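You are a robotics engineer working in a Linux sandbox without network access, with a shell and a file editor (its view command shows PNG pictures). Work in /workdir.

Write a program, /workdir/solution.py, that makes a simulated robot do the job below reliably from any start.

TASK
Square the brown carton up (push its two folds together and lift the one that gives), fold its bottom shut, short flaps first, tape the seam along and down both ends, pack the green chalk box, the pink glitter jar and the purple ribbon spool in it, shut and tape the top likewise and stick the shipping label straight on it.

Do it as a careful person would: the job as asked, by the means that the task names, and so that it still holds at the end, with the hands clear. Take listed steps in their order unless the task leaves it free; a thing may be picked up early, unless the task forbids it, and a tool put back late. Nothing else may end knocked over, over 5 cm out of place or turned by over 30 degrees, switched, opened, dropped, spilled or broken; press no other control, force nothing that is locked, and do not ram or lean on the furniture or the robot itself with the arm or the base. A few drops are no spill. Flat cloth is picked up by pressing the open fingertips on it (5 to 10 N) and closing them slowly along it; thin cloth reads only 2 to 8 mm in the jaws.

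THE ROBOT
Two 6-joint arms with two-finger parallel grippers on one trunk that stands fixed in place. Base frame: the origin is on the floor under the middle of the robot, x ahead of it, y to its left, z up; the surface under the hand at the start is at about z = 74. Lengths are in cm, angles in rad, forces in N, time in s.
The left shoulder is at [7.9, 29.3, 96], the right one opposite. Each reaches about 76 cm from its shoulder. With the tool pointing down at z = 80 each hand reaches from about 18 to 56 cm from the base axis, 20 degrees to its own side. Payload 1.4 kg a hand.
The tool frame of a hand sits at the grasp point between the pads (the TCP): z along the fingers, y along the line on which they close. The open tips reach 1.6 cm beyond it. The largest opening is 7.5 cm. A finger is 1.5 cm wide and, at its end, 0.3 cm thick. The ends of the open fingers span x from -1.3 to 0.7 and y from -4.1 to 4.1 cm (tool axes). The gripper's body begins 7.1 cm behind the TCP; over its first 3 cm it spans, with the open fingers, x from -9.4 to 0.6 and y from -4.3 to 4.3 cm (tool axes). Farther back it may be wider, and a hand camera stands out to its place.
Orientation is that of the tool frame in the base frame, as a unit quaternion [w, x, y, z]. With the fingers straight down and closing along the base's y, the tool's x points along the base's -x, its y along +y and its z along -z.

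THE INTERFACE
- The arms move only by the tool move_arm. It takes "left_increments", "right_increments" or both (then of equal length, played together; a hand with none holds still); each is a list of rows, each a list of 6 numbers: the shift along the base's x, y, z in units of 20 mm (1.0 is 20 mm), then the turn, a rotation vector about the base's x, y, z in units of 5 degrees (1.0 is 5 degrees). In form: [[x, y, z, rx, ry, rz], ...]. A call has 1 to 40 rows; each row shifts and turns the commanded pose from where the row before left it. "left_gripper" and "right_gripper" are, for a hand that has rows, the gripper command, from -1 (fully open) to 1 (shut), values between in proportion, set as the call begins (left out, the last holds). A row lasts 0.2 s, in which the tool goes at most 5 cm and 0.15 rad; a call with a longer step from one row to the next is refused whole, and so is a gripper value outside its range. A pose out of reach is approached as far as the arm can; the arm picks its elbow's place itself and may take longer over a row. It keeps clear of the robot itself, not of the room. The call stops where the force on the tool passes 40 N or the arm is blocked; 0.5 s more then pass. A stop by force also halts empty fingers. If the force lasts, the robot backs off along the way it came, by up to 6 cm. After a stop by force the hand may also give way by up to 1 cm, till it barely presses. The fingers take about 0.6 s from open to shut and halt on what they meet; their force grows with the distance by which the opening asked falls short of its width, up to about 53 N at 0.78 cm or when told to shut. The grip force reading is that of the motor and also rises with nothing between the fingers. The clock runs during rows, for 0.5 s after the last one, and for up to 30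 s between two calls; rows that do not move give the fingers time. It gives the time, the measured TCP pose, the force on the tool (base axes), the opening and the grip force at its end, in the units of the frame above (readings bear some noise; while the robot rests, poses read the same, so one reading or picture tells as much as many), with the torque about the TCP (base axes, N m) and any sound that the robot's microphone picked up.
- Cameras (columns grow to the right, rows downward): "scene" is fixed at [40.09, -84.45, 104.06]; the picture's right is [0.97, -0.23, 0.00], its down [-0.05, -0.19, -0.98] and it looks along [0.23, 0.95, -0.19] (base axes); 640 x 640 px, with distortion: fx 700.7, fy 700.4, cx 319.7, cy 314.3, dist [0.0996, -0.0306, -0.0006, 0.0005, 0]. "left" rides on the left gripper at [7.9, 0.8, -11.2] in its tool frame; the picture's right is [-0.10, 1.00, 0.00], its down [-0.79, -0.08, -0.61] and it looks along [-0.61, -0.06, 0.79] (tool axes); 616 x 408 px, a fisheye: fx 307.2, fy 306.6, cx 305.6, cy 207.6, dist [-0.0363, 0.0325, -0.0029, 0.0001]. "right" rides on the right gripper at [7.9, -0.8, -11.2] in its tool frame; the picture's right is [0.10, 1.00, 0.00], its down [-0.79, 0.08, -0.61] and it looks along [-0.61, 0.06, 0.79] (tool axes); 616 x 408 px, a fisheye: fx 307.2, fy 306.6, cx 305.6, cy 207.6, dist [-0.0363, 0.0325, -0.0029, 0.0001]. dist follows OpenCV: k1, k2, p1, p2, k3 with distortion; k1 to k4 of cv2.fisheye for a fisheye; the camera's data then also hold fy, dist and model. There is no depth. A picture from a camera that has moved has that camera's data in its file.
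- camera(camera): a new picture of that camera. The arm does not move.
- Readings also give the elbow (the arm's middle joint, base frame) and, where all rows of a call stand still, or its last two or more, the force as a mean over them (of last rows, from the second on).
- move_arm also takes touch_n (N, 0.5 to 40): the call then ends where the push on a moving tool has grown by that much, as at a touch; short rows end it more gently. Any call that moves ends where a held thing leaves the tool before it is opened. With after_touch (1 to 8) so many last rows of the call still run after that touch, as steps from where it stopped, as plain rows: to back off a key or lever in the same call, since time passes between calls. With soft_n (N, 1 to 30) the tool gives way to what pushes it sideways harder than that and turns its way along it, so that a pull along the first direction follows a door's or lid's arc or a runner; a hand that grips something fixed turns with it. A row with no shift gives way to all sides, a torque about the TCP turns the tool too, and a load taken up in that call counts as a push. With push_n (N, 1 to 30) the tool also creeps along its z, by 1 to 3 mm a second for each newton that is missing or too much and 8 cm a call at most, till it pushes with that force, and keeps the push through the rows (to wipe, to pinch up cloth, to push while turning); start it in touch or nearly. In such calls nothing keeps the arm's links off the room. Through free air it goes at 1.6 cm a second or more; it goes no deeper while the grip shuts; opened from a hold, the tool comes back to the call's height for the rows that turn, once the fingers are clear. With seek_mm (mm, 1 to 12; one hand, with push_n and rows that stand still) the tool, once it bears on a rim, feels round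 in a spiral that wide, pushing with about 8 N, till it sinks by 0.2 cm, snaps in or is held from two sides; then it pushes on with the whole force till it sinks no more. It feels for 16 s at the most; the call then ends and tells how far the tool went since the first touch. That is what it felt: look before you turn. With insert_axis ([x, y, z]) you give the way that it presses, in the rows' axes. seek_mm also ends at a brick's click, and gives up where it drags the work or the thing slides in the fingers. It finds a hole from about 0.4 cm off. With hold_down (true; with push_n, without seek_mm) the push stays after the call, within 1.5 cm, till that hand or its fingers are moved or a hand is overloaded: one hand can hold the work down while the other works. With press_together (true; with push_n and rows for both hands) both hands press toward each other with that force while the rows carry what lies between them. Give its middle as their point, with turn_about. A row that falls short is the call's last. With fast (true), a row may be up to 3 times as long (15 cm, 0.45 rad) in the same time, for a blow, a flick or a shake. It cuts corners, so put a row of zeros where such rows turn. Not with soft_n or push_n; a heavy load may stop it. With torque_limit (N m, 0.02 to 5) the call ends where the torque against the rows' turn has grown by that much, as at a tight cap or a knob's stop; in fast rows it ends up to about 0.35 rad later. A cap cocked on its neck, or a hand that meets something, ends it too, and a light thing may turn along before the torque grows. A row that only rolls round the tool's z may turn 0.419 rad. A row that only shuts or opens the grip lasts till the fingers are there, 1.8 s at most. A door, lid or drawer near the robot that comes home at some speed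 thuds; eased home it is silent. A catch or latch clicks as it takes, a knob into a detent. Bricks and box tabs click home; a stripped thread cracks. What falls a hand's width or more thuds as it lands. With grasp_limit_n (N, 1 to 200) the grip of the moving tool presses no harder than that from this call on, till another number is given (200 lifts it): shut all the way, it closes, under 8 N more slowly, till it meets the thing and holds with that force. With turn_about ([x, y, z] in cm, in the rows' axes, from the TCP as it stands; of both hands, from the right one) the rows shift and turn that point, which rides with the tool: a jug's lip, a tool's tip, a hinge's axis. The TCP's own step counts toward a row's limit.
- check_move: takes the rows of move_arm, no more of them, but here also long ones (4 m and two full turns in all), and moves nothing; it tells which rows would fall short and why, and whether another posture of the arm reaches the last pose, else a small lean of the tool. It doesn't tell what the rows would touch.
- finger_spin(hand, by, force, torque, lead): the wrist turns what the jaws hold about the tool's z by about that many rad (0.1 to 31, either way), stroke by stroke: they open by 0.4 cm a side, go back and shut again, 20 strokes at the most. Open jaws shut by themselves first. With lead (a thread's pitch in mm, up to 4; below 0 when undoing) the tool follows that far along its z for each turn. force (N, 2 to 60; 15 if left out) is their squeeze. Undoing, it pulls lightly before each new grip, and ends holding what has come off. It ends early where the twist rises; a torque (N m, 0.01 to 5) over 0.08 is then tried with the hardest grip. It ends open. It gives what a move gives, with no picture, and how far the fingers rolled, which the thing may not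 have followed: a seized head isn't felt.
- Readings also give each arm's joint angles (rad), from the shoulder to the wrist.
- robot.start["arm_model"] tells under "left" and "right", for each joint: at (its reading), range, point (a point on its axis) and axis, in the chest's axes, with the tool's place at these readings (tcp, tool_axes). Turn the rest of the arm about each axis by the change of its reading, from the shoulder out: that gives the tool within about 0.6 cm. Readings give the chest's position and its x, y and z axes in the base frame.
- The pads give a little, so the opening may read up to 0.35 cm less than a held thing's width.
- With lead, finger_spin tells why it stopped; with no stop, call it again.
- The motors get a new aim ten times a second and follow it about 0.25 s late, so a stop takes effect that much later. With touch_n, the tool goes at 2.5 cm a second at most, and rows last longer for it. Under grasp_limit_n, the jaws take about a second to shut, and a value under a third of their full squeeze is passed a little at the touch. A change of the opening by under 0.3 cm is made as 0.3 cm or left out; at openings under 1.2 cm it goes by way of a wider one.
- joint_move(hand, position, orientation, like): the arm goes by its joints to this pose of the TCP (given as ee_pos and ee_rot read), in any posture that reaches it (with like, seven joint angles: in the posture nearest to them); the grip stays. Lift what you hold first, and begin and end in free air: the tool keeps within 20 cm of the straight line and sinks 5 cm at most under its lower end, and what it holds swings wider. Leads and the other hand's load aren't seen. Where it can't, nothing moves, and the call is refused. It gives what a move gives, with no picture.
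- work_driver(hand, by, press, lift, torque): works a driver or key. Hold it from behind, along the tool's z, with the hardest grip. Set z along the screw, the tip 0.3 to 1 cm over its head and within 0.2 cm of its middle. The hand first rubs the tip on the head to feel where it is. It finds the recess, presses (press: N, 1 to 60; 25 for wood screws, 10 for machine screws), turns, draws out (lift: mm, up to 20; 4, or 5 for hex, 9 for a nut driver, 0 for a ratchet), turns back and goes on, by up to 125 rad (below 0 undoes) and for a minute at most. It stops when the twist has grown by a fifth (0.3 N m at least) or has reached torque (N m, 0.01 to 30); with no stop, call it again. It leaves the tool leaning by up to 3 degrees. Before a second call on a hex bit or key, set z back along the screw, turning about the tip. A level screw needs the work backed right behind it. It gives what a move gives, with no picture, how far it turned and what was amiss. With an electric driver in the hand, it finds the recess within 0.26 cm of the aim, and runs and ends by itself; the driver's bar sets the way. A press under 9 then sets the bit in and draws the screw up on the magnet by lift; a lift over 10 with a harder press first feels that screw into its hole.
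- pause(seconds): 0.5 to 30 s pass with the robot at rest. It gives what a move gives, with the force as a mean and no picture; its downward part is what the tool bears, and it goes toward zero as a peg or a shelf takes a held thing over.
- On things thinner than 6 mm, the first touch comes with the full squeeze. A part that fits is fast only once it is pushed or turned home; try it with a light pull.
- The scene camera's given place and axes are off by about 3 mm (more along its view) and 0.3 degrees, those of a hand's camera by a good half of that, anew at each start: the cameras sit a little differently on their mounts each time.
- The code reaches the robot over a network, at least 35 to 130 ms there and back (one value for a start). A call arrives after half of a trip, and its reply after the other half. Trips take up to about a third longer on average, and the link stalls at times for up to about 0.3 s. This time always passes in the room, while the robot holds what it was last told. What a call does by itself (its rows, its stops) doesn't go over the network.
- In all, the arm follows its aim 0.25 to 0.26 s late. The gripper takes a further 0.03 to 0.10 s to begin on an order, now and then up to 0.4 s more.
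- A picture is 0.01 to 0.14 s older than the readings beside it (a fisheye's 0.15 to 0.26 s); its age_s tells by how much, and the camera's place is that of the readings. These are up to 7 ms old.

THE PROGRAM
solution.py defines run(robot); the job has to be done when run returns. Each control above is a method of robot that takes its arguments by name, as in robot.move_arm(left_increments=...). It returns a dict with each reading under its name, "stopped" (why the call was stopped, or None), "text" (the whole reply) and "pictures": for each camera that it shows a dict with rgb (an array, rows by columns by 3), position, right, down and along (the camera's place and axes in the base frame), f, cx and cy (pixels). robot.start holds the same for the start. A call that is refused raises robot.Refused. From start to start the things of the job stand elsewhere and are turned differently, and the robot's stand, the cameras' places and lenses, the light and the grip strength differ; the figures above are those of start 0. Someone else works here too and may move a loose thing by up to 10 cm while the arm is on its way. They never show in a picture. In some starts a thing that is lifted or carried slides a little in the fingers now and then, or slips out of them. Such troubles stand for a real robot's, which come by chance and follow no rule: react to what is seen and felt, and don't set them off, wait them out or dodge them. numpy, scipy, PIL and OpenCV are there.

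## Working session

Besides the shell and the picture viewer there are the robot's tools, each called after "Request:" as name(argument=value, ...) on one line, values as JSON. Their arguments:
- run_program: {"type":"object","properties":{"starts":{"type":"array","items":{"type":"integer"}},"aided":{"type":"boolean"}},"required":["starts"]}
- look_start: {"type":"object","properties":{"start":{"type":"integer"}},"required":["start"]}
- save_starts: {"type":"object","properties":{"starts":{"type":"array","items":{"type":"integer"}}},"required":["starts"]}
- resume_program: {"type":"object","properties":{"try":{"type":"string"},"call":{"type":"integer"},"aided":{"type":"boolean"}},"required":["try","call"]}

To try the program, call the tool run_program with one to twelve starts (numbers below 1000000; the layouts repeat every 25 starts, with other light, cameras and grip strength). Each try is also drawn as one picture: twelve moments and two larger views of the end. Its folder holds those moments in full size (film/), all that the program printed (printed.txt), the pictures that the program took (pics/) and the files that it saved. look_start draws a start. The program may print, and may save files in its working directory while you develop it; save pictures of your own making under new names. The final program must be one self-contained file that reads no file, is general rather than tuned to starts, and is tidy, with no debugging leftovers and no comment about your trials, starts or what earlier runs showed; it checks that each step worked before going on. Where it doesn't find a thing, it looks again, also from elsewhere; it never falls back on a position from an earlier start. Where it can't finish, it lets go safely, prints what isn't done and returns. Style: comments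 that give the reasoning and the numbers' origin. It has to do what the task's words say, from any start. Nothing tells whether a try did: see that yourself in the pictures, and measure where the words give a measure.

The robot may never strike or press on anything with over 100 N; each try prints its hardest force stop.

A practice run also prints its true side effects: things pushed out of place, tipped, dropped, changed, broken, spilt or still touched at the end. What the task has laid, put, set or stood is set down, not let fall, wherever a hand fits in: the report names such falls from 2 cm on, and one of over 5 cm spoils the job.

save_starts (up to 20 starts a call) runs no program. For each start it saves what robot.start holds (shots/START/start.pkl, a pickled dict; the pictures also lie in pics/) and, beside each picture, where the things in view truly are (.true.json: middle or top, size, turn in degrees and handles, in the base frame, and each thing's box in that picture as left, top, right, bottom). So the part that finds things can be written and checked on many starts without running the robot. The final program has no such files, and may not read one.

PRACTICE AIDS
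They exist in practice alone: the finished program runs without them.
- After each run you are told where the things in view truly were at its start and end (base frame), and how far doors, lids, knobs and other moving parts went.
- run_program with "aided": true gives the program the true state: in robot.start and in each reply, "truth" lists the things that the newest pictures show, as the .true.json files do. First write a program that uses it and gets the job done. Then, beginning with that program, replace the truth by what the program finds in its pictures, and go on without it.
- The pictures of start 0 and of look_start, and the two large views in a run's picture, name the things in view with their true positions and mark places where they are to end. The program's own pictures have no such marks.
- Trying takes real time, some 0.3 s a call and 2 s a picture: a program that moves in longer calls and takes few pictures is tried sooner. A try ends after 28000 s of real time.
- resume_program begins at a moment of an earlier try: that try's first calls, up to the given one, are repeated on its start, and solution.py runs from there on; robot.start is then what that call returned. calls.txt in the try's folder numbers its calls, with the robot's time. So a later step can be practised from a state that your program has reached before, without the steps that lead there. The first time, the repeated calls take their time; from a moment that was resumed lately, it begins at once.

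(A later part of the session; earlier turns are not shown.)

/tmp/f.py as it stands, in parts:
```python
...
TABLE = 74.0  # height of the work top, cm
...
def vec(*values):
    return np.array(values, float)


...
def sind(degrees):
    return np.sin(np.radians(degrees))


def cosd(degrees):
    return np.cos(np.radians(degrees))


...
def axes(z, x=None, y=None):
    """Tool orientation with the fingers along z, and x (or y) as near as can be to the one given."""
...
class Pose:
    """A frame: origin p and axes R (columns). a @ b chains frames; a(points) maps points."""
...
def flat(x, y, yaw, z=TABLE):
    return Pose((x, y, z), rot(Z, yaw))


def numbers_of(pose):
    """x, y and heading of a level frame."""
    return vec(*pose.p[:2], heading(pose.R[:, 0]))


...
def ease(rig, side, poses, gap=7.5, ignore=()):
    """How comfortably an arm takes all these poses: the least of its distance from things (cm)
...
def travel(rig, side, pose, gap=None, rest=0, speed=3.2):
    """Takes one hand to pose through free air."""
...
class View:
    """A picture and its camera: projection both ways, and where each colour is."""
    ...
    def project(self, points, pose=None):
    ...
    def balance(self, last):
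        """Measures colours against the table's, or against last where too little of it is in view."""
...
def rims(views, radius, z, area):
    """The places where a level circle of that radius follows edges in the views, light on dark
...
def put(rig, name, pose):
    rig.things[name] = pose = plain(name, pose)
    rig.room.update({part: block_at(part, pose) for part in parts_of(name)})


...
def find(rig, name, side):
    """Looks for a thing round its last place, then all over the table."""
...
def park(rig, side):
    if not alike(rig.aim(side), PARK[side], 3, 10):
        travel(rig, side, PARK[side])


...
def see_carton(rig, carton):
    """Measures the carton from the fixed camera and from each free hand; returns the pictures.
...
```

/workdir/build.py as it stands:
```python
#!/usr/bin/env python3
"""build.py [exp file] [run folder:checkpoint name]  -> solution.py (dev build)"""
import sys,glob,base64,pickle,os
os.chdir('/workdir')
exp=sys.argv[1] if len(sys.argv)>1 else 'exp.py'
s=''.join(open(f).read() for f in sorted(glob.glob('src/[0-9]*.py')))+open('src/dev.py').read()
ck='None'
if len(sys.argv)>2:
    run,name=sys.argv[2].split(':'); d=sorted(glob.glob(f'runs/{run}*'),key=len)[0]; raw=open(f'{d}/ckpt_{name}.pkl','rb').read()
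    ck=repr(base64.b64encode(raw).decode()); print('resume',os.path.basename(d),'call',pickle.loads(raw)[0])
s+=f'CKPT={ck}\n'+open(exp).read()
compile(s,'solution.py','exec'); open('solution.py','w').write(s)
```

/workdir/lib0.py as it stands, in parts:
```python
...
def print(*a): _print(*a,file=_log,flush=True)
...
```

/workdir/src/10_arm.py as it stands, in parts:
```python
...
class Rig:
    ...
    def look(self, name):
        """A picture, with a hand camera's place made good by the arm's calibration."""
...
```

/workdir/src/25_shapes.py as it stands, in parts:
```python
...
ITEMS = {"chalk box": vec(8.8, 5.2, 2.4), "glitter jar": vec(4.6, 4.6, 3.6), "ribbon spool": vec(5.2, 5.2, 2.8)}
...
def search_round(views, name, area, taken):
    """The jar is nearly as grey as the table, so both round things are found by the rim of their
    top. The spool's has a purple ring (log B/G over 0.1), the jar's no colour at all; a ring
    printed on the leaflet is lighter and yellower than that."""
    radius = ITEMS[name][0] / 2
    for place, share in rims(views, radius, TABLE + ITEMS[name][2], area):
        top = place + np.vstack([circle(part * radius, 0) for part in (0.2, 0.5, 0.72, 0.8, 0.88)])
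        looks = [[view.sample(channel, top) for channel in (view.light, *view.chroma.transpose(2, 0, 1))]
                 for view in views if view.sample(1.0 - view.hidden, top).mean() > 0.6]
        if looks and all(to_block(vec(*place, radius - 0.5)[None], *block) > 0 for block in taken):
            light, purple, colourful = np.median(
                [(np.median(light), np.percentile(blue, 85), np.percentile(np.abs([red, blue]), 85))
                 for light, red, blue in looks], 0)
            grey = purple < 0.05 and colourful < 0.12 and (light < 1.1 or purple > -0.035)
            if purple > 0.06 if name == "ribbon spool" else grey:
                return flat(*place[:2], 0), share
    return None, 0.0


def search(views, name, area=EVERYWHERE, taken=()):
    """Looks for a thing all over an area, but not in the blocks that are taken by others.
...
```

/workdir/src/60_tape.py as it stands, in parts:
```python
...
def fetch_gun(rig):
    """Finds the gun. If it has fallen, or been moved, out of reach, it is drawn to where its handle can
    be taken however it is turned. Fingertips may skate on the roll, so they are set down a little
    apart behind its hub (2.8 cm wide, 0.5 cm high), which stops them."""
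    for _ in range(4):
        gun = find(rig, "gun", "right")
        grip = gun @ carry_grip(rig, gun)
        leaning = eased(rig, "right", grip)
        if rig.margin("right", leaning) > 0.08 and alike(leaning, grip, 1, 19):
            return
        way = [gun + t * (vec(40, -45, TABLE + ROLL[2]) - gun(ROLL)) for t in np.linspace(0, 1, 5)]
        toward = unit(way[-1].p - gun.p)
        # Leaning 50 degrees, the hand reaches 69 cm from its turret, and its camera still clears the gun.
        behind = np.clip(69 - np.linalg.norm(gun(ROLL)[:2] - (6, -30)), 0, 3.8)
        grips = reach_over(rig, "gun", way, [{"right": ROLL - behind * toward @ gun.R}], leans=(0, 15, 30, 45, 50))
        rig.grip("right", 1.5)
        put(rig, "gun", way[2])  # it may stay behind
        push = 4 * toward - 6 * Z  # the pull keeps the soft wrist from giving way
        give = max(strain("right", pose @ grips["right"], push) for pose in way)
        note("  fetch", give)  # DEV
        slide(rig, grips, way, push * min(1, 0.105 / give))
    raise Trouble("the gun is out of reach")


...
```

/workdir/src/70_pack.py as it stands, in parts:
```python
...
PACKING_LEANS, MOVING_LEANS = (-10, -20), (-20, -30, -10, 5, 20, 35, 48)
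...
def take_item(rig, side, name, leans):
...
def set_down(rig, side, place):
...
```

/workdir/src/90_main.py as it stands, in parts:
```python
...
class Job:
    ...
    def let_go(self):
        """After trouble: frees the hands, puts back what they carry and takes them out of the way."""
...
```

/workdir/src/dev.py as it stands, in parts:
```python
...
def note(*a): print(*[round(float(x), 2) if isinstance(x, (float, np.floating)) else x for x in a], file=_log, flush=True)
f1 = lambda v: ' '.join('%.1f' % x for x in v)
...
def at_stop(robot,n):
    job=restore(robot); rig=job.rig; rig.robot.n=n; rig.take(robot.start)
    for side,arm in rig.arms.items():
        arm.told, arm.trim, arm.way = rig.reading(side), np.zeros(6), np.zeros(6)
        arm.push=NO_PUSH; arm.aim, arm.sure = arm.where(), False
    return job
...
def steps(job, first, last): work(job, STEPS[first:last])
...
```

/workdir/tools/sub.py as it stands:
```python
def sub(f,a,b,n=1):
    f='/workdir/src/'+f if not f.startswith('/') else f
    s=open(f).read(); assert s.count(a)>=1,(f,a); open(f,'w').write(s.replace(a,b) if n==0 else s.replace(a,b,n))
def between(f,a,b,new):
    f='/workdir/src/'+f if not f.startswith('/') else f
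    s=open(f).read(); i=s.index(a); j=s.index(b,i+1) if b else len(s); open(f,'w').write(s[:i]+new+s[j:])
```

```bash
cd /workdir && sed -n 28,64p src/25_shapes.py; grep -n "^ITEMS" -A2 src/*.py; python3 - <<'E'
exec(open('/workdir/tools/sub.py').read())
sub('25_shapes.py','''    printed on the leaflet is lighter and yellower than that."""''','''    printed on the leaflet is lighter and yellower than that. A jar that has fallen on its lid
    shows its pink base (log R/G near 1)."""''')
sub('25_shapes.py','''            light, purple, colourful = np.median(
                [(np.median(light), np.percentile(blue, 85), np.percentile(np.abs([red, blue]), 85))
                 for light, red, blue in looks], 0)
''','''            light, redness, purple, colourful = np.median(
                [(np.median(light), np.median(red), np.percentile(blue, 85), np.percentile(np.abs([red, blue]), 85))
                 for light, red, blue in looks], 0)
            note("    disc", place, share, light, redness, purple, colourful)  # DEV
            pink = redness > 0.5
''')
sub('25_shapes.py','''            if purple > 0.06 if name == "ribbon spool" else grey:''','''            if purple > 0.06 and not pink if name == "ribbon spool" else grey or pink:''')
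sub('60_tape.py','''    for _ in range(4):
        gun = find(rig, "gun", "right")''','''    for _ in range(8):  # while the hub is out of reach, too, a slide gains only some 2 cm
        gun = find(rig, "gun", "right")''')
E
cat > /tmp/h.py <<'E'
exec(open('/workdir/tools/dev.py').read())
def load(f):
    pic=json.load(open(f+'.json')); pic['rgb']=cv2.imread(f+'.png')[...,::-1].copy(); v=View(pic); v.balance(None); return v
P='/workdir/runs/159_start293/pics/'
V=[load(P+n+'_left') for n in ('527','529','531','533')]
for name in ('glitter jar','ribbon spool'):
    for W in (V[:2],V[:3],V,V[1:2],V[2:3]):
        p,q=search(W,name,(vec(39,6),vec(71,38)),[]); print(name,len(W),p and numbers_of(p),round(q,2))
E
python3 /tmp/h.py; ls -d runs/*_start*/ckpt_7.pkl | awk -F'[_/]' '{s=$3; sub("start","",s); if (s%25==18) print}'; grep -n "def pack" -A28 src/90_main.py | cut -d- -f2- | grep -v "# DEV"
```

```text
         "gun": ("orange", (-10.5, 6.2, 4.5), 10, range(0, 360, 5)),
         "chalk box": ("green", (0, 0, 1.8), 7, (0, 45, 90, 135)),
         "feeder": ("slate", (4, 0, 5), 12, (-40, 0, 40)),
         "leaflet": ("white", (3, 0, 6), 24, (-15, 0, 15))}
# The block that each takes up, in its own frame.
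BLOCKS = {"flat carton": (Pose((0, 0, 0.65)), vec(17, 12.1, 0.65)),
          "gun": (Pose((-14.2, 5.1, 2.9)), vec(15.7, 6.6, 2.9)),
          "feeder": (Pose((3.9, 0, 3.8)), vec(5.4, 6, 3.8)), "label": (Pose(7.4 * Z), vec(5, 3.1, 0.3)),
          "leaflet": (Pose((13.8, 0, 9.6), rot(Y, 26.8)), vec(8, 21, 15)),
          **{name: (Pose(size[2] / 2 * Z), size / 2) for name, size in ITEMS.items()}}
TABLE_HALF = vec(35, 60)
EVERYWHERE = vec(20, -90), vec(95, 45)


def posed(pose, parts):
    return [(pose(points), colour) for points, colour in parts]


def refine(views, name, guesses):
    """The pose, near the guesses, in which a thing's shape fits the views best, and how well."""
    points = np.vstack([points for points, _ in SHAPES[name]])
    middle = (points.min(0) + points.max(0)) / 2
    centres = np.array([guess(middle) for guess in guesses])
    radius = 1.1 * np.linalg.norm(points - middle, axis=1).max() + 2 + np.ptp(centres, axis=0).max() / 2
    patches = patches_of(views, centres.mean(0), radius, 8 if name == "leaflet" else 4)  # no one view shows all of that
    if not patches:
        return guesses[0], 0.0

    def pose(x, y, yaw):
        return flat(x, y, yaw) @ Pose(-middle * (1, 1, 0))

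    numbers, quality = fit(patches, lambda *numbers: posed(pose(*numbers), SHAPES[name]),
                           [numbers_of(guess @ Pose(middle)) for guess in guesses],
                           vec(radius / 8, radius / 8, 10))
    return pose(*numbers), quality


src/25_shapes.py:14:ITEMS = {"chalk box": vec(8.8, 5.2, 2.4), "glitter jar": vec(4.6, 4.6, 3.6), "ribbon spool": vec(5.2, 5.2, 2.8)}
src/25_shapes.py-15-LABEL = cuboid((-5, -3.1, 7.5), (5, 3.1, 7.5))
src/25_shapes.py-16-SHAPES = {
    disc [49.4 17.1 77.6] 0.6 0.86 0.04 0.23 0.18
    disc [56.2 21.7 77.6] 0.53 0.47 0.79 0.44 0.8
glitter jar 2 [56.2 21.7  0. ] 0.53
    disc [50.  17.  77.6] 0.59 1.05 0.04 0.15 0.12
    disc [56.3 21.9 77.6] 0.46 0.53 0.77 0.45 0.79
glitter jar 3 [56.3 21.9  0. ] 0.46
    disc [50.2 16.7 77.6] 0.58 1.08 0.04 0.13 0.12
    disc [39.4  6.2 77.6] 0.43 0.27 0.14 -0.16 0.33
    disc [56.  22.  77.6] 0.4 0.59 0.67 0.43 0.77
glitter jar 4 [56. 22.  0.] 0.4
    disc [49.7 16.9 77.6] 0.49 0.59 0.04 0.11 0.1
    disc [56.2 21.5 77.6] 0.4 0.52 0.8 0.45 0.81
glitter jar 1 [56.2 21.5  0. ] 0.4
    disc [50.9 16.6 77.6] 0.66 1.5 0.05 0.12 0.1
    disc [57.8 21.4 77.6] 0.43 0.67 0.76 0.45 0.78
glitter jar 1 [57.8 21.4  0. ] 0.43
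    disc [56.6 21.4 76.8] 0.59 0.48 0.78 0.43 0.79
    disc [49.6 16.6 76.8] 0.55 0.75 0.05 0.33 0.24
ribbon spool 2 [49.6 16.6  0. ] 0.55
    disc [50.3 16.4 76.8] 0.53 0.97 0.04 0.18 0.14
ribbon spool 3 [50.3 16.4  0. ] 0.53
    disc [56.8 21.5 76.8] 0.49 0.59 0.72 0.43 0.77
    disc [39.3  6.  76.8] 0.49 0.25 0.14 -0.05 0.32
    disc [50.2 16.5 76.8] 0.41 0.91 0.04 0.18 0.14
ribbon spool 4 [50.2 16.5  0. ] 0.41
    disc [49.7 16.5 76.8] 0.49 0.59 0.04 0.33 0.25
ribbon spool 1 [49.7 16.5  0. ] 0.49
    disc [51.3 16.  76.8] 0.66 1.37 0.06 0.23 0.19
ribbon spool 1 [51.3 16.   0. ] 0.66
runs/093_start118/ckpt_7.pkl
runs/095_start118/ckpt_7.pkl
runs/109_start168/ckpt_7.pkl
runs/113_start193/ckpt_7.pkl
runs/143_start243/ckpt_7.pkl
155:    def pack(self):
        rig, carton = self.rig, self.carton
        for name in ITEMS:  # one that has slipped from the fingers over the carton's opening is in it
            if name in rig.room and (np.abs(carton.place.inv()(rig.things[name].p))[:2] < HALF[:2] - 2).all():
                del rig.room[name]
        while names := [name for name in ITEMS if name in rig.room]:
            # One that is hemmed in waits till the others have left room.
            pack_item(rig, next(filter(self.at_hand, names), names[0]), carton)
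            see_carton(rig, carton)

    def label(self):
        rig, carton = self.rig, self.carton
        if not carton.labelled:
            if not rig.arms["left"].holds:
                self.align()
                take_label(rig, carton)
            lay_label(rig, carton)
        press_label(rig, carton)

    def tidy(self):
        rig = self.rig
        park(rig, "left")
        if "gun" in rig.homes:
            home = dots(block_at("gun", rig.homes["gun"]))
            if any(to_block(home, *block) < 0 for name, block in rig.room.items() if "carton" in name):
                raise Trouble("the carton is in the gun's place")
            move_gun(rig, rig.homes["gun"])
        park(rig, "right")
```

```bash
cd /workdir && grep -n "^def rims" -A34 src/*.py | cut -d- -f3-; cat > /tmp/h.py <<'E'
exec(open('/workdir/tools/dev.py').read())
def load(f):
    pic=json.load(open(f+'.json')); pic['rgb']=cv2.imread(f+'.png')[...,::-1].copy(); v=View(pic); v.balance(None); return v
P='/workdir/runs/159_start293/pics/'
V=[load(P+n+'_left') for n in ('475','489','527','529','531','533')]
for r in (2.1,2.2,2.3,2.4,2.5,2.6):
    print(r,[round(max([s for p,s in rims([v],r,TABLE+3.6,(vec(53,19),vec(60,25)))],default=0),2) for v in V])
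E
python3 /tmp/h.py; sed -n '/^def pack_item/,/^def /p' src/70_pack.py | grep -v "# DEV" | head -50
```

```text
src/22_fit.py:102:def rims(views, radius, z, area):
    """The places where a level circle of that radius follows edges in the views, light on dark
    or dark on light, each with the share of the circle that does."""
    step = 0.12  # a pixel at the usual distance
    knots, reach = table_grid(*area, 8 * step, z), int(radius / step) + 3

    def fine(values):
        """Only every eighth point is projected, to save time."""
        return cv2.resize(values.reshape(*knots.shape[:2], -1).astype(np.float32), None, fx=8, fy=8)

    def round_ring(values, weights=1):
        return cv2.filter2D(values, -1, (ring * weights).astype(np.float32), borderType=cv2.BORDER_CONSTANT)

    offsets = step * (np.arange(-reach, reach + 1)[:, None] + 1j * np.arange(-reach, reach + 1))
    ring = np.exp(-((np.abs(offsets) - radius) / step) ** 2)
    ring /= ring.sum()
    # Doubled angles make the sense of an edge immaterial.
    doubled, total, cover = 2 * np.angle(offsets), 0, 0
    for view in views:
        source = fine(view.project(knots.reshape(-1, 3)))
        light, seen = (cv2.remap(channel, source, None, cv2.INTER_LINEAR)
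                       for channel in (view.light, 1 - view.hidden.astype(np.float32)))
        a, b = np.gradient(cv2.GaussianBlur(np.log(light + 0.05), (7, 7), 0.8))
        # A step of 3 % in brightness, about the grain's height, counts half.
        weight = (cv2.erode(seen, np.ones((5, 5))) > 0.99) / (a * a + b * b + 0.012 ** 2)
        score = round_ring((a * a - b * b) * weight, np.cos(doubled)) + round_ring(2 * a * b * weight, np.sin(doubled))
        # Pictures taken from different postures agree to about 0.3 cm.
        total = total + 0.2 * score + 0.8 * cv2.dilate(score, np.ones((3, 3) if len(views) < 3 else (7, 7))).clip(0)
        cover = cover + seen
    return peaks(fine(knots).astype(float), gaussian_filter(total / (0.3 + round_ring(cover)), 1.5),
                 radius / step, 0.2)[:8]
2.1 [np.float32(0.35), np.float32(0.31), np.float32(0.41), np.float32(0.32), np.float32(0.37), np.float32(0.44)]
2.2 [np.float32(0.4), np.float32(0.33), np.float32(0.47), np.float32(0.35), np.float32(0.37), np.float32(0.44)]
2.3 [np.float32(0.47), np.float32(0.36), np.float32(0.54), np.float32(0.4), np.float32(0.32), np.float32(0.47)]
2.4 [np.float32(0.51), np.float32(0.39), np.float32(0.58), np.float32(0.44), np.float32(0.31), np.float32(0.49)]
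2.5 [np.float32(0.54), np.float32(0.42), np.float32(0.58), np.float32(0.46), np.float32(0.31), np.float32(0.49)]
2.6 [np.float32(0.54), np.float32(0.41), np.float32(0.54), np.float32(0.48), np.float32(0.3), np.float32(0.49)]
def pack_item(rig, name, carton):
    take_item(rig, "left", name, PACKING_LEANS)
    way = packing_way(rig, name, carton.place)
    travel(rig, "left", way[0])
    confirm(rig, carton)
    rig.go("left", way[1])
    rig.settle("left")
    check_hold(rig, "left")
    rig.go("left", *way[2:], speed=0.8)
    let_go(rig, "left", 16)
```

```bash
cd /workdir && python3 - <<'E'
exec(open('/workdir/tools/sub.py').read())
sub('25_shapes.py','''A jar that has fallen on its lid
    shows its pink base (log R/G near 1)."""''','''A jar that has fallen on its lid
    shows its base, whose faint rim is made up for by a pink (log R/G 0.75, B/G 0.45) that nothing else has."""''')
sub('25_shapes.py','pink = redness > 0.5','pink = redness > 0.45 and purple > 0.2')
sub('25_shapes.py','return flat(*place[:2], 0), share','return flat(*place[:2], 0), share + 0.2 * pink')
sub('25_shapes.py','''            note("    disc", place, share, light, redness, purple, colourful)  # DEV
''','')
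E
cat > exp.py <<'E'
def experiment(robot):
    job=at_stop(robot,436); rig=job.rig
    for n,p in (('chalk box',flat(45,28,0)),('glitter jar',flat(54,24,0)),('ribbon spool',flat(47,16,0))): put(rig,n,p)
    job.let_go(); see_carton(rig,job.carton)
    for n in ITEMS: find(rig,n,'left')
    home=rig.things['ribbon spool']
    take_item(rig,'left','ribbon spool',PACKING_LEANS)
    park(rig,'right')
    best=max((Pose((x,y,z),axes(vec(cosd(b),sind(b),0.1),x=xx)) for x in (40,46,52) for y in (-5,5,15) for z in (102,108) for b in (-90,-75,-60) for xx in (Z,-Z,X,-X)),key=lambda p:ease(rig,'left',[p]))
    note('show',f1(best.p),f1(best.R[:,2])); travel(rig,'left',best); v=rig.look('scene'); note('px',v.project(best.p[None]))
    set_down(rig,'left',home)
    steps(job,7,8)
E
./build.py exp.py 143_start243:7
```

```text
resume 143_start243 call 472
```

Request:
resume_program(try="159_start293", call=436, aided=true)

```text
start 293: the program ran to its end; ended at 1149 s after 115 calls; force stops 0; side effects: purple ribbon spool was let fall 2 cm into its place; picture: runs/160_start293/film.png
truly, at the start (base frame, cm): brown carton middle [50.0, -14.8, 74.2], turned -56.0 degrees; green chalk box middle [47.0, 19.1, 75.2], turned -120.0 degrees; brown carton inside top [46.3, -17.2, 81.3], turned -56.0 degrees; pink glitter jar middle [34.8, -3.1, 75.8], turned 104.0 degrees; purple ribbon spool middle [47.0, 3.3, 75.4], turned -156.0 degrees; shipping label middle [58.4, 5.6, 81.5], turned -64.0 degrees; brown carton left bottom flap middle [41.5, -16.8, 74.8], turned to 0.0 degrees (shut 90.0, open 0.0); brown carton front bottom flap middle [42.9, -19.6, 74.2], turned to 0.0 degrees (shut 90.0, open 0.0); brown carton left wall middle [48.4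, -12.3, 74.8], turned to 2.0 degrees (shut 90.0, open 0.0); brown carton back bottom flap middle [50.7, -31.2, 75.1], turned to 0.0 degrees (shut 90.0, open 0.0); brown carton left top flap middle [55.2, -7.7, 74.8], turned to 0.0 degrees (shut 90.0, open 0.0); brown carton front top flap middle [57.2, -9.9, 74.2], turned to 0.0 degrees (shut 90.0, open 0.0); brown carton back wall middle [57.8, -26.4, 75.1], turned to 178.0 degrees (shut 90.0, open 0.0); brown carton right bottom flap middle [52.7, -33.5, 74.4], turned to -0.0 degrees (shut 90.0, open 0.0); brown carton right wall middle [59.5, -28.9, 74.4], turned to 2.0 degrees (shut 90.0, open 0.0); brown carton back top flap middle [65.0, -21.6, 75.1], turned to 0.0 degrees (shut 90.0, open 0.0)
truly, at the end (base frame, cm): brown carton middle [42.0, -8.9, 79.2], turned -131.0 degrees; green chalk box middle [33.3, -8.5, 75.9], turned 52.0 degrees; brown carton inside top [36.5, -4.2, 74.8], turned -131.0 degrees; pink glitter jar middle [38.7, -3.1, 76.5], turned 156.0 degrees; purple ribbon spool middle [39.7, 1.8, 76.2], turned -127.0 degrees; shipping label middle [58.4, 5.6, 81.5], turned -64.0 degrees; brown carton right top flap middle [29.8, -12.1, 87.5], turned to 0.0 degrees (shut 90.0, open 0.0); brown carton back top flap middle [30.8, 0.2, 87.9], turned to -0.2 degrees (shut 90.0, open 0.0); brown carton left top flap middle [43.0, 3.4, 87.5], turned to 0.3 degrees (shut 90.0, open 0.0); brown carton front top flap middle [41.9, -8.9, 87.9], turned to 1.3 degrees (shut 90.0, open 0.0); brown carton right wall middle [29.8, -12.1, 79.3], turned to 88.5 degrees (shut 90.0, open 0.0); brown carton left wall middle [43.0, 3.4, 79.3], turned to 88.5 degrees (shut 90.0, open 0.0); brown carton back wall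 middle [30.8, 0.2, 79.3], turned to 91.5 degrees (shut 90.0, open 0.0); brown carton right bottom flap middle [32.0, -9.3, 74.6], turned to 89.9 degrees (shut 90.0, open 0.0); brown carton left bottom flap middle [40.8, 0.6, 74.6], turned to 89.9 degrees (shut 90.0, open 0.0); brown carton back bottom flap middle [33.5, -2.1, 74.2], turned to 89.9 degrees (shut 90.0, open 0.0)
truly, parts that move: brown carton left bottom flap turns from 90 (shut) to 0 (open) degrees: 0 at the start, 0 to 147.3 on the way, 89.9 at the end; brown carton front bottom flap turns from 90 (shut) to 0 (open) degrees: 0 at the start, -1.5 to 90.4 on the way, 90.2 at the end; brown carton left wall turns from 90 (shut) to 0 (open) degrees: 2 at the start, 2 to 135 on the way, 88.5 at the end; brown carton back bottom flap turns from 90 (shut) to 0 (open) degrees: 0 at the start, -31.8 to 90.2 on the way, 89.9 at the end; brown carton left top flap turns from 90 (shut) to 0 (open) degrees: 0 at the start, 0 to 0.5 on the way, 0.3 at the end; brown carton front top flap turns from 90 (shut) to 0 (open) degrees: 0 at the start, -0.1 to 1.4 on the way, 1.3 at the end; brown carton back wall turns from 90 (shut) to 0 (open) degrees: 178 at the start, 45 to 178 on the way, 91.5 at the end; brown carton right bottom flap turns from 90 (shut) to 0 (open) degrees: -0 at the start, -0.1 to 145.3 on the way, 89.9 at the end
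The carton is packed, taped and labelled.
```

```bash
cd /workdir && cut -c1-150 runs/160_start293/log.txt | grep -v "   err" | head -60; cat runs/160_start293/printed.txt; ls runs/160_start293/pics | grep scene.png | tr '\n' ' '
```

```text
  #444 SEE 35.5 -4.2 51.8 S sh -3 (0 0 0 0) q 0.91 | err 0.3 0.1 -0.0 -2 wall 88.5 B 90,-,90,- T 0,0,1,0
  sees chalk box [41.9 25.4 62.5] 0.7 2
  sees glitter jar [54.4 22.8  0. ] 0.83 2
  sees ribbon spool [48.1 18.1  0. ] 0.74 2
  hover 459 ribbon spool [-0.6 -0.   0. ] 0.68
  hover 465 ribbon spool [ 0.1 -0.   0. ] 0.63
#466 ribbon spool l tip 47.2 18.0 74.9 lag -0.1 0.1 -0.3 (0 0 0) F (0 -1 2) g 5.0
    ribbon spool in box 24.9 5.0 1.3 tilt 0 in hand -0.7 -0.2 1.0
show 52.0 -5.0 108.0 0.3 -1.0 0.1
px [[317.7 137.6]]
  hover 479 chalk box [-0.2 -0.2 -0.4] 0.77
  hover 485 chalk box [-0.2  0.   0.2] 0.84
#486 chalk box l tip 42.9 27.3 74.7 lag -0.1 0.2 -0.2 (0 0 0) F (-4 0 1) g 5.18
    chalk box in box 26.4 14.3 1.1 tilt 0 in hand -2.1 -0.1 0.7
  confirm [ 0.3 -2.5  6.5] 0.91 0.86
#494 in l tip 30.7 -10.3 77.7 lag 0.0 0.2 -0.0 (0 0 0) F (1 -1 1) g 5.18
  #494  box 35.6 -3.9 79.3 yaw 49 z (0 0 10) wall 88.5 B 90,-,90,- T 0,0,1,0
    chalk box in box -5.2 -0.3 3.8 tilt 5 in hand -2.8 0.0 1.0
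    chalk box in box -5.2 -0.3 1.9 tilt 0 in hand -6.4 1.6 18.4
  #501 SEE 35.5 -4.0 51.0 S sh -3 (0 0 0 0) q 0.90 | err 0.1 0.1 -0.0 -1 wall 88.5 B 90,90,90,90 T 0,0,1,0
  hover 504 glitter jar [-0.3 -0.7  0. ] 0.81
  hover 510 glitter jar [-0.1 -0.3  0. ] 0.74
#511 glitter jar l tip 54.0 22.0 75.8 lag -0.1 0.1 -0.2 (0 0 0) F (-1 1 1) g 4.28
    glitter jar in box 32.4 2.7 1.8 tilt 180 in hand -0.7 -0.4 1.5
  confirm [ 0.3 -2.5  5.1] 0.91 0.86
#519 in l tip 38.2 -2.5 78.5 lag -0.0 0.4 0.4 (0 0 0) F (0 -1 1) g 4.28
  #519  box 35.6 -3.9 79.3 yaw 49 z (0 0 10) wall 88.5 B -,-,90,90 T 0,0,1,0
    glitter jar in box 2.6 -0.8 3.9 tilt 172 in hand -0.3 -0.3 2.1
    glitter jar in box 2.5 -1.0 2.5 tilt 172 in hand -3.9 -3.2 19.0
  #526 SEE 35.7 -4.2 49.7 S sh -3 (0 0 0 0) q 0.85 | err 0.2 0.3 -0.0 -0 wall 88.5 B 90,90,-,90 T 0,0,1,0
  hover 529 ribbon spool [ 0.5 -0.1  0. ] 0.63
  hover 535 ribbon spool [ 0.1 -0.   0. ] 0.63
#536 ribbon spool l tip 48.6 18.1 75.4 lag -0.0 0.0 0.2 (-1 0 0) F (-1 0 1) g 5.08
    ribbon spool in box 25.1 4.5 1.3 tilt 0 in hand -0.2 -0.2 1.6
  confirm [ 0.1 -2.4  8.1] 0.92 0.86
#544 in l tip 39.4 2.0 78.6 lag -0.2 -0.1 0.5 (0 0 0) F (-3 2 1) g 5.08
  #544  box 35.6 -3.9 79.3 yaw 49 z (0 0 10) wall 88.5 B 90,-,90,90 T 0,0,1,0
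    ribbon spool in box 7.0 1.3 4.4 tilt 5 in hand -0.1 -0.4 1.7
    ribbon spool in box 6.8 1.5 2.1 tilt 0 in hand -2.2 -1.1 19.4
  #551 SEE 35.7 -4.3 49.3 S sh -3 (0 0 0 0) q 0.84 | err 0.2 0.3 -0.0 0 wall 88.5 B 90,90,-,90 T 0,0,1,0
CKPT 8 551 1149.0
===== 8 fold its top
The carton is packed, taped and labelled.
485_scene.png 493_scene.png 518_scene.png 538_scene.png 550_scene.png 563_scene.png 575_scene.png 588_scene.png 600_scene.png 
```

```bash
cd /workdir && ./final.py && cp solution.py final_161.py && wc -l solution.py && grep -n "DEV" solution.py | head; ls runs/160_start293/pics | grep scene | tail -20
```

```text
undefined set()
unused set()
attrs never read set()
2853 lines; 0 over 120
2853 solution.py
485_scene.json
485_scene.png
493_scene.json
493_scene.png
518_scene.json
518_scene.png
538_scene.json
538_scene.png
550_scene.json
550_scene.png
563_scene.json
563_scene.png
575_scene.json
575_scene.png
588_scene.json
588_scene.png
600_scene.json
600_scene.png
```

```bash
cd /workdir && diff final_159.py final_161.py
```

```text
972c972,973
<     printed on the leaflet is lighter and yellower than that."""
---
>     printed on the leaflet is lighter and yellower than that. A jar that has fallen on its lid
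>     shows its base, whose faint rim is made up for by a pink (log R/G 0.75, B/G 0.45) that nothing else has."""
979,980c980,981
<             light, purple, colourful = np.median(
<                 [(np.median(light), np.percentile(blue, 85), np.percentile(np.abs([red, blue]), 85))
---
>             light, redness, purple, colourful = np.median(
>                 [(np.median(light), np.median(red), np.percentile(blue, 85), np.percentile(np.abs([red, blue]), 85))
981a983
>             pink = redness > 0.45 and purple > 0.2
983,984c985,986
<             if purple > 0.06 if name == "ribbon spool" else grey:
<                 return flat(*place[:2], 0), share
---
>             if purple > 0.06 and not pink if name == "ribbon spool" else grey or pink:
>                 return flat(*place[:2], 0), share + 0.2 * pink
1967c1969
<     for _ in range(4):
---
>     for _ in range(8):  # while the hub is out of reach, too, a slide gains only some 2 cm
```

View /workdir/runs/160_start293/pics/518_scene.png

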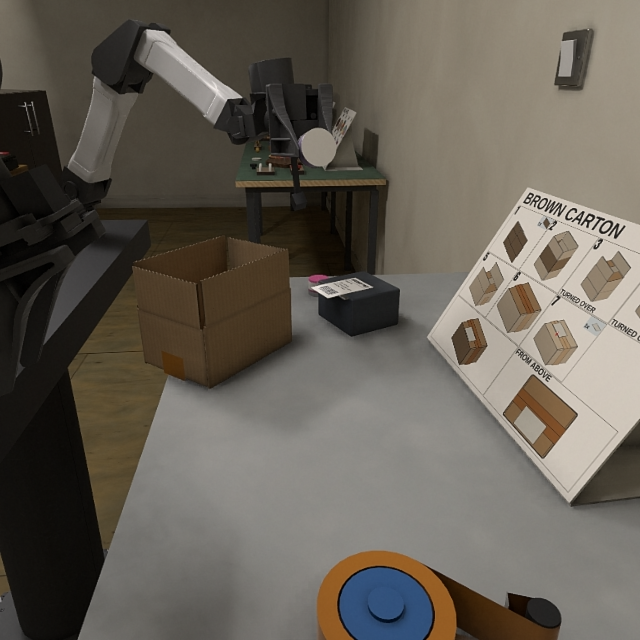

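```bash
cd /workdir && sed -n 900,1000p solution.py
```

```text
        # Pictures taken from different postures agree to about 0.3 cm.
        total = total + 0.2 * score + 0.8 * cv2.dilate(score, np.ones((3, 3) if len(views) < 3 else (7, 7))).clip(0)
        cover = cover + seen
    return peaks(fine(knots).astype(float), gaussian_filter(total / (0.3 + round_ring(cover)), 1.5),
                 radius / step, 0.2)[:8]


# ---------------------------------------------------------------- the things on the table
# Each has its origin on the table; the sizes (cm) are measured in calibrated pictures.

def cuboid(low, high):
    return np.array([(x, y, z) for x in (low[0], high[0]) for y in (low[1], high[1]) for z in (low[2], high[2])], float)


def drum(radius, low, high):
    return np.vstack([circle(radius, low), circle(radius, high)])


ITEMS = {"chalk box": vec(8.8, 5.2, 2.4), "glitter jar": vec(4.6, 4.6, 3.6), "ribbon spool": vec(5.2, 5.2, 2.8)}
LABEL = cuboid((-5, -3.1, 7.5), (5, 3.1, 7.5))
SHAPES = {
    "flat carton": [(cuboid((-16.7, -12, 0.5), (16.7, 12, 1.1)), "card")],
    "gun": [(drum(5.5, 0.5, 5.3) + (-10.5, 6.2, 0), "orange"), (circle(3.75, 5.3) + (-10.5, 6.2, 0), "blue"),
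            (cuboid((-29.8, 2.3, 1.3), (-17, 4.4, 4.5)), "blue")],
    "chalk box": [(cuboid((-4.4, -2.6, 0), (4.4, 2.6, 2.4)), "green"),
                  (cuboid((-3.9, -2.1, 2.4), (3.9, 2.1, 2.4)), None)],
    # The feeder's origin is under the label's middle, with x away from the robot.
    "feeder": [(cuboid((-1.4, -6, 0), (9.2, 6, 7.3)), "slate"), (LABEL, "white")],
    "leaflet": [(np.array([(x, y, z) for x, z in ((0, 0), (13.4, 26.5)) for y in (-21, 21)]), "white")],
}
# To search for each: a colour of it, that colour's middle in its frame and width, and headings to try.
CLUES = {"flat carton": ("card", (0, 0, 1), 24, (0, 45, 90, 135)),
         "gun": ("orange", (-10.5, 6.2, 4.5), 10, range(0, 360, 5)),
         "chalk box": ("green", (0, 0, 1.8), 7, (0, 45, 90, 135)),
         "feeder": ("slate", (4, 0, 5), 12, (-40, 0, 40)),
         "leaflet": ("white", (3, 0, 6), 24, (-15, 0, 15))}
# The block that each takes up, in its own frame.
BLOCKS = {"flat carton": (Pose((0, 0, 0.65)), vec(17, 12.1, 0.65)),
          "gun": (Pose((-14.2, 5.1, 2.9)), vec(15.7, 6.6, 2.9)),
          "feeder": (Pose((3.9, 0, 3.8)), vec(5.4, 6, 3.8)), "label": (Pose(7.4 * Z), vec(5, 3.1, 0.3)),
          "leaflet": (Pose((13.8, 0, 9.6), rot(Y, 26.8)), vec(8, 21, 15)),
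          **{name: (Pose(size[2] / 2 * Z), size / 2) for name, size in ITEMS.items()}}
TABLE_HALF = vec(35, 60)
EVERYWHERE = vec(20, -90), vec(95, 45)


def posed(pose, parts):
    return [(pose(points), colour) for points, colour in parts]


def refine(views, name, guesses):
    """The pose, near the guesses, in which a thing's shape fits the views best, and how well."""
    points = np.vstack([points for points, _ in SHAPES[name]])
    middle = (points.min(0) + points.max(0)) / 2
    centres = np.array([guess(middle) for guess in guesses])
    radius = 1.1 * np.linalg.norm(points - middle, axis=1).max() + 2 + np.ptp(centres, axis=0).max() / 2
    patches = patches_of(views, centres.mean(0), radius, 8 if name == "leaflet" else 4)  # no one view shows all of that
    if not patches:
        return guesses[0], 0.0

    def pose(x, y, yaw):
        return flat(x, y, yaw) @ Pose(-middle * (1, 1, 0))

    numbers, quality = fit(patches, lambda *numbers: posed(pose(*numbers), SHAPES[name]),
                           [numbers_of(guess @ Pose(middle)) for guess in guesses],
                           vec(radius / 8, radius / 8, 10))
    return pose(*numbers), quality


def search_round(views, name, area, taken):
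    """The jar is nearly as grey as the table, so both round things are found by the rim of their
    top. The spool's has a purple ring (log B/G over 0.1), the jar's no colour at all; a ring
    printed on the leaflet is lighter and yellower than that. A jar that has fallen on its lid
    shows its base, whose faint rim is made up for by a pink (log R/G 0.75, B/G 0.45) that nothing else has."""
    radius = ITEMS[name][0] / 2
    for place, share in rims(views, radius, TABLE + ITEMS[name][2], area):
        top = place + np.vstack([circle(part * radius, 0) for part in (0.2, 0.5, 0.72, 0.8, 0.88)])
        looks = [[view.sample(channel, top) for channel in (view.light, *view.chroma.transpose(2, 0, 1))]
                 for view in views if view.sample(1.0 - view.hidden, top).mean() > 0.6]
        if looks and all(to_block(vec(*place, radius - 0.5)[None], *block) > 0 for block in taken):
            light, redness, purple, colourful = np.median(
                [(np.median(light), np.median(red), np.percentile(blue, 85), np.percentile(np.abs([red, blue]), 85))
                 for light, red, blue in looks], 0)
            pink = redness > 0.45 and purple > 0.2
            grey = purple < 0.05 and colourful < 0.12 and (light < 1.1 or purple > -0.035)
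            if purple > 0.06 and not pink if name == "ribbon spool" else grey or pink:
                return flat(*place[:2], 0), share + 0.2 * pink
    return None, 0.0


def search(views, name, area=EVERYWHERE, taken=()):
    """Looks for a thing all over an area, but not in the blocks that are taken by others.
    Returns its pose and how well it fits there."""
    if name not in SHAPES:
        return search_round(views, name, area, taken)
    colour, middle, size, headings = CLUES[name]

    def about(place):
        return refine(views, name, [flat(*place[:2], yaw) @ Pose(vec(-1, -1, 0) * middle) for yaw in headings])

    def with_handle(pose, quality):
```

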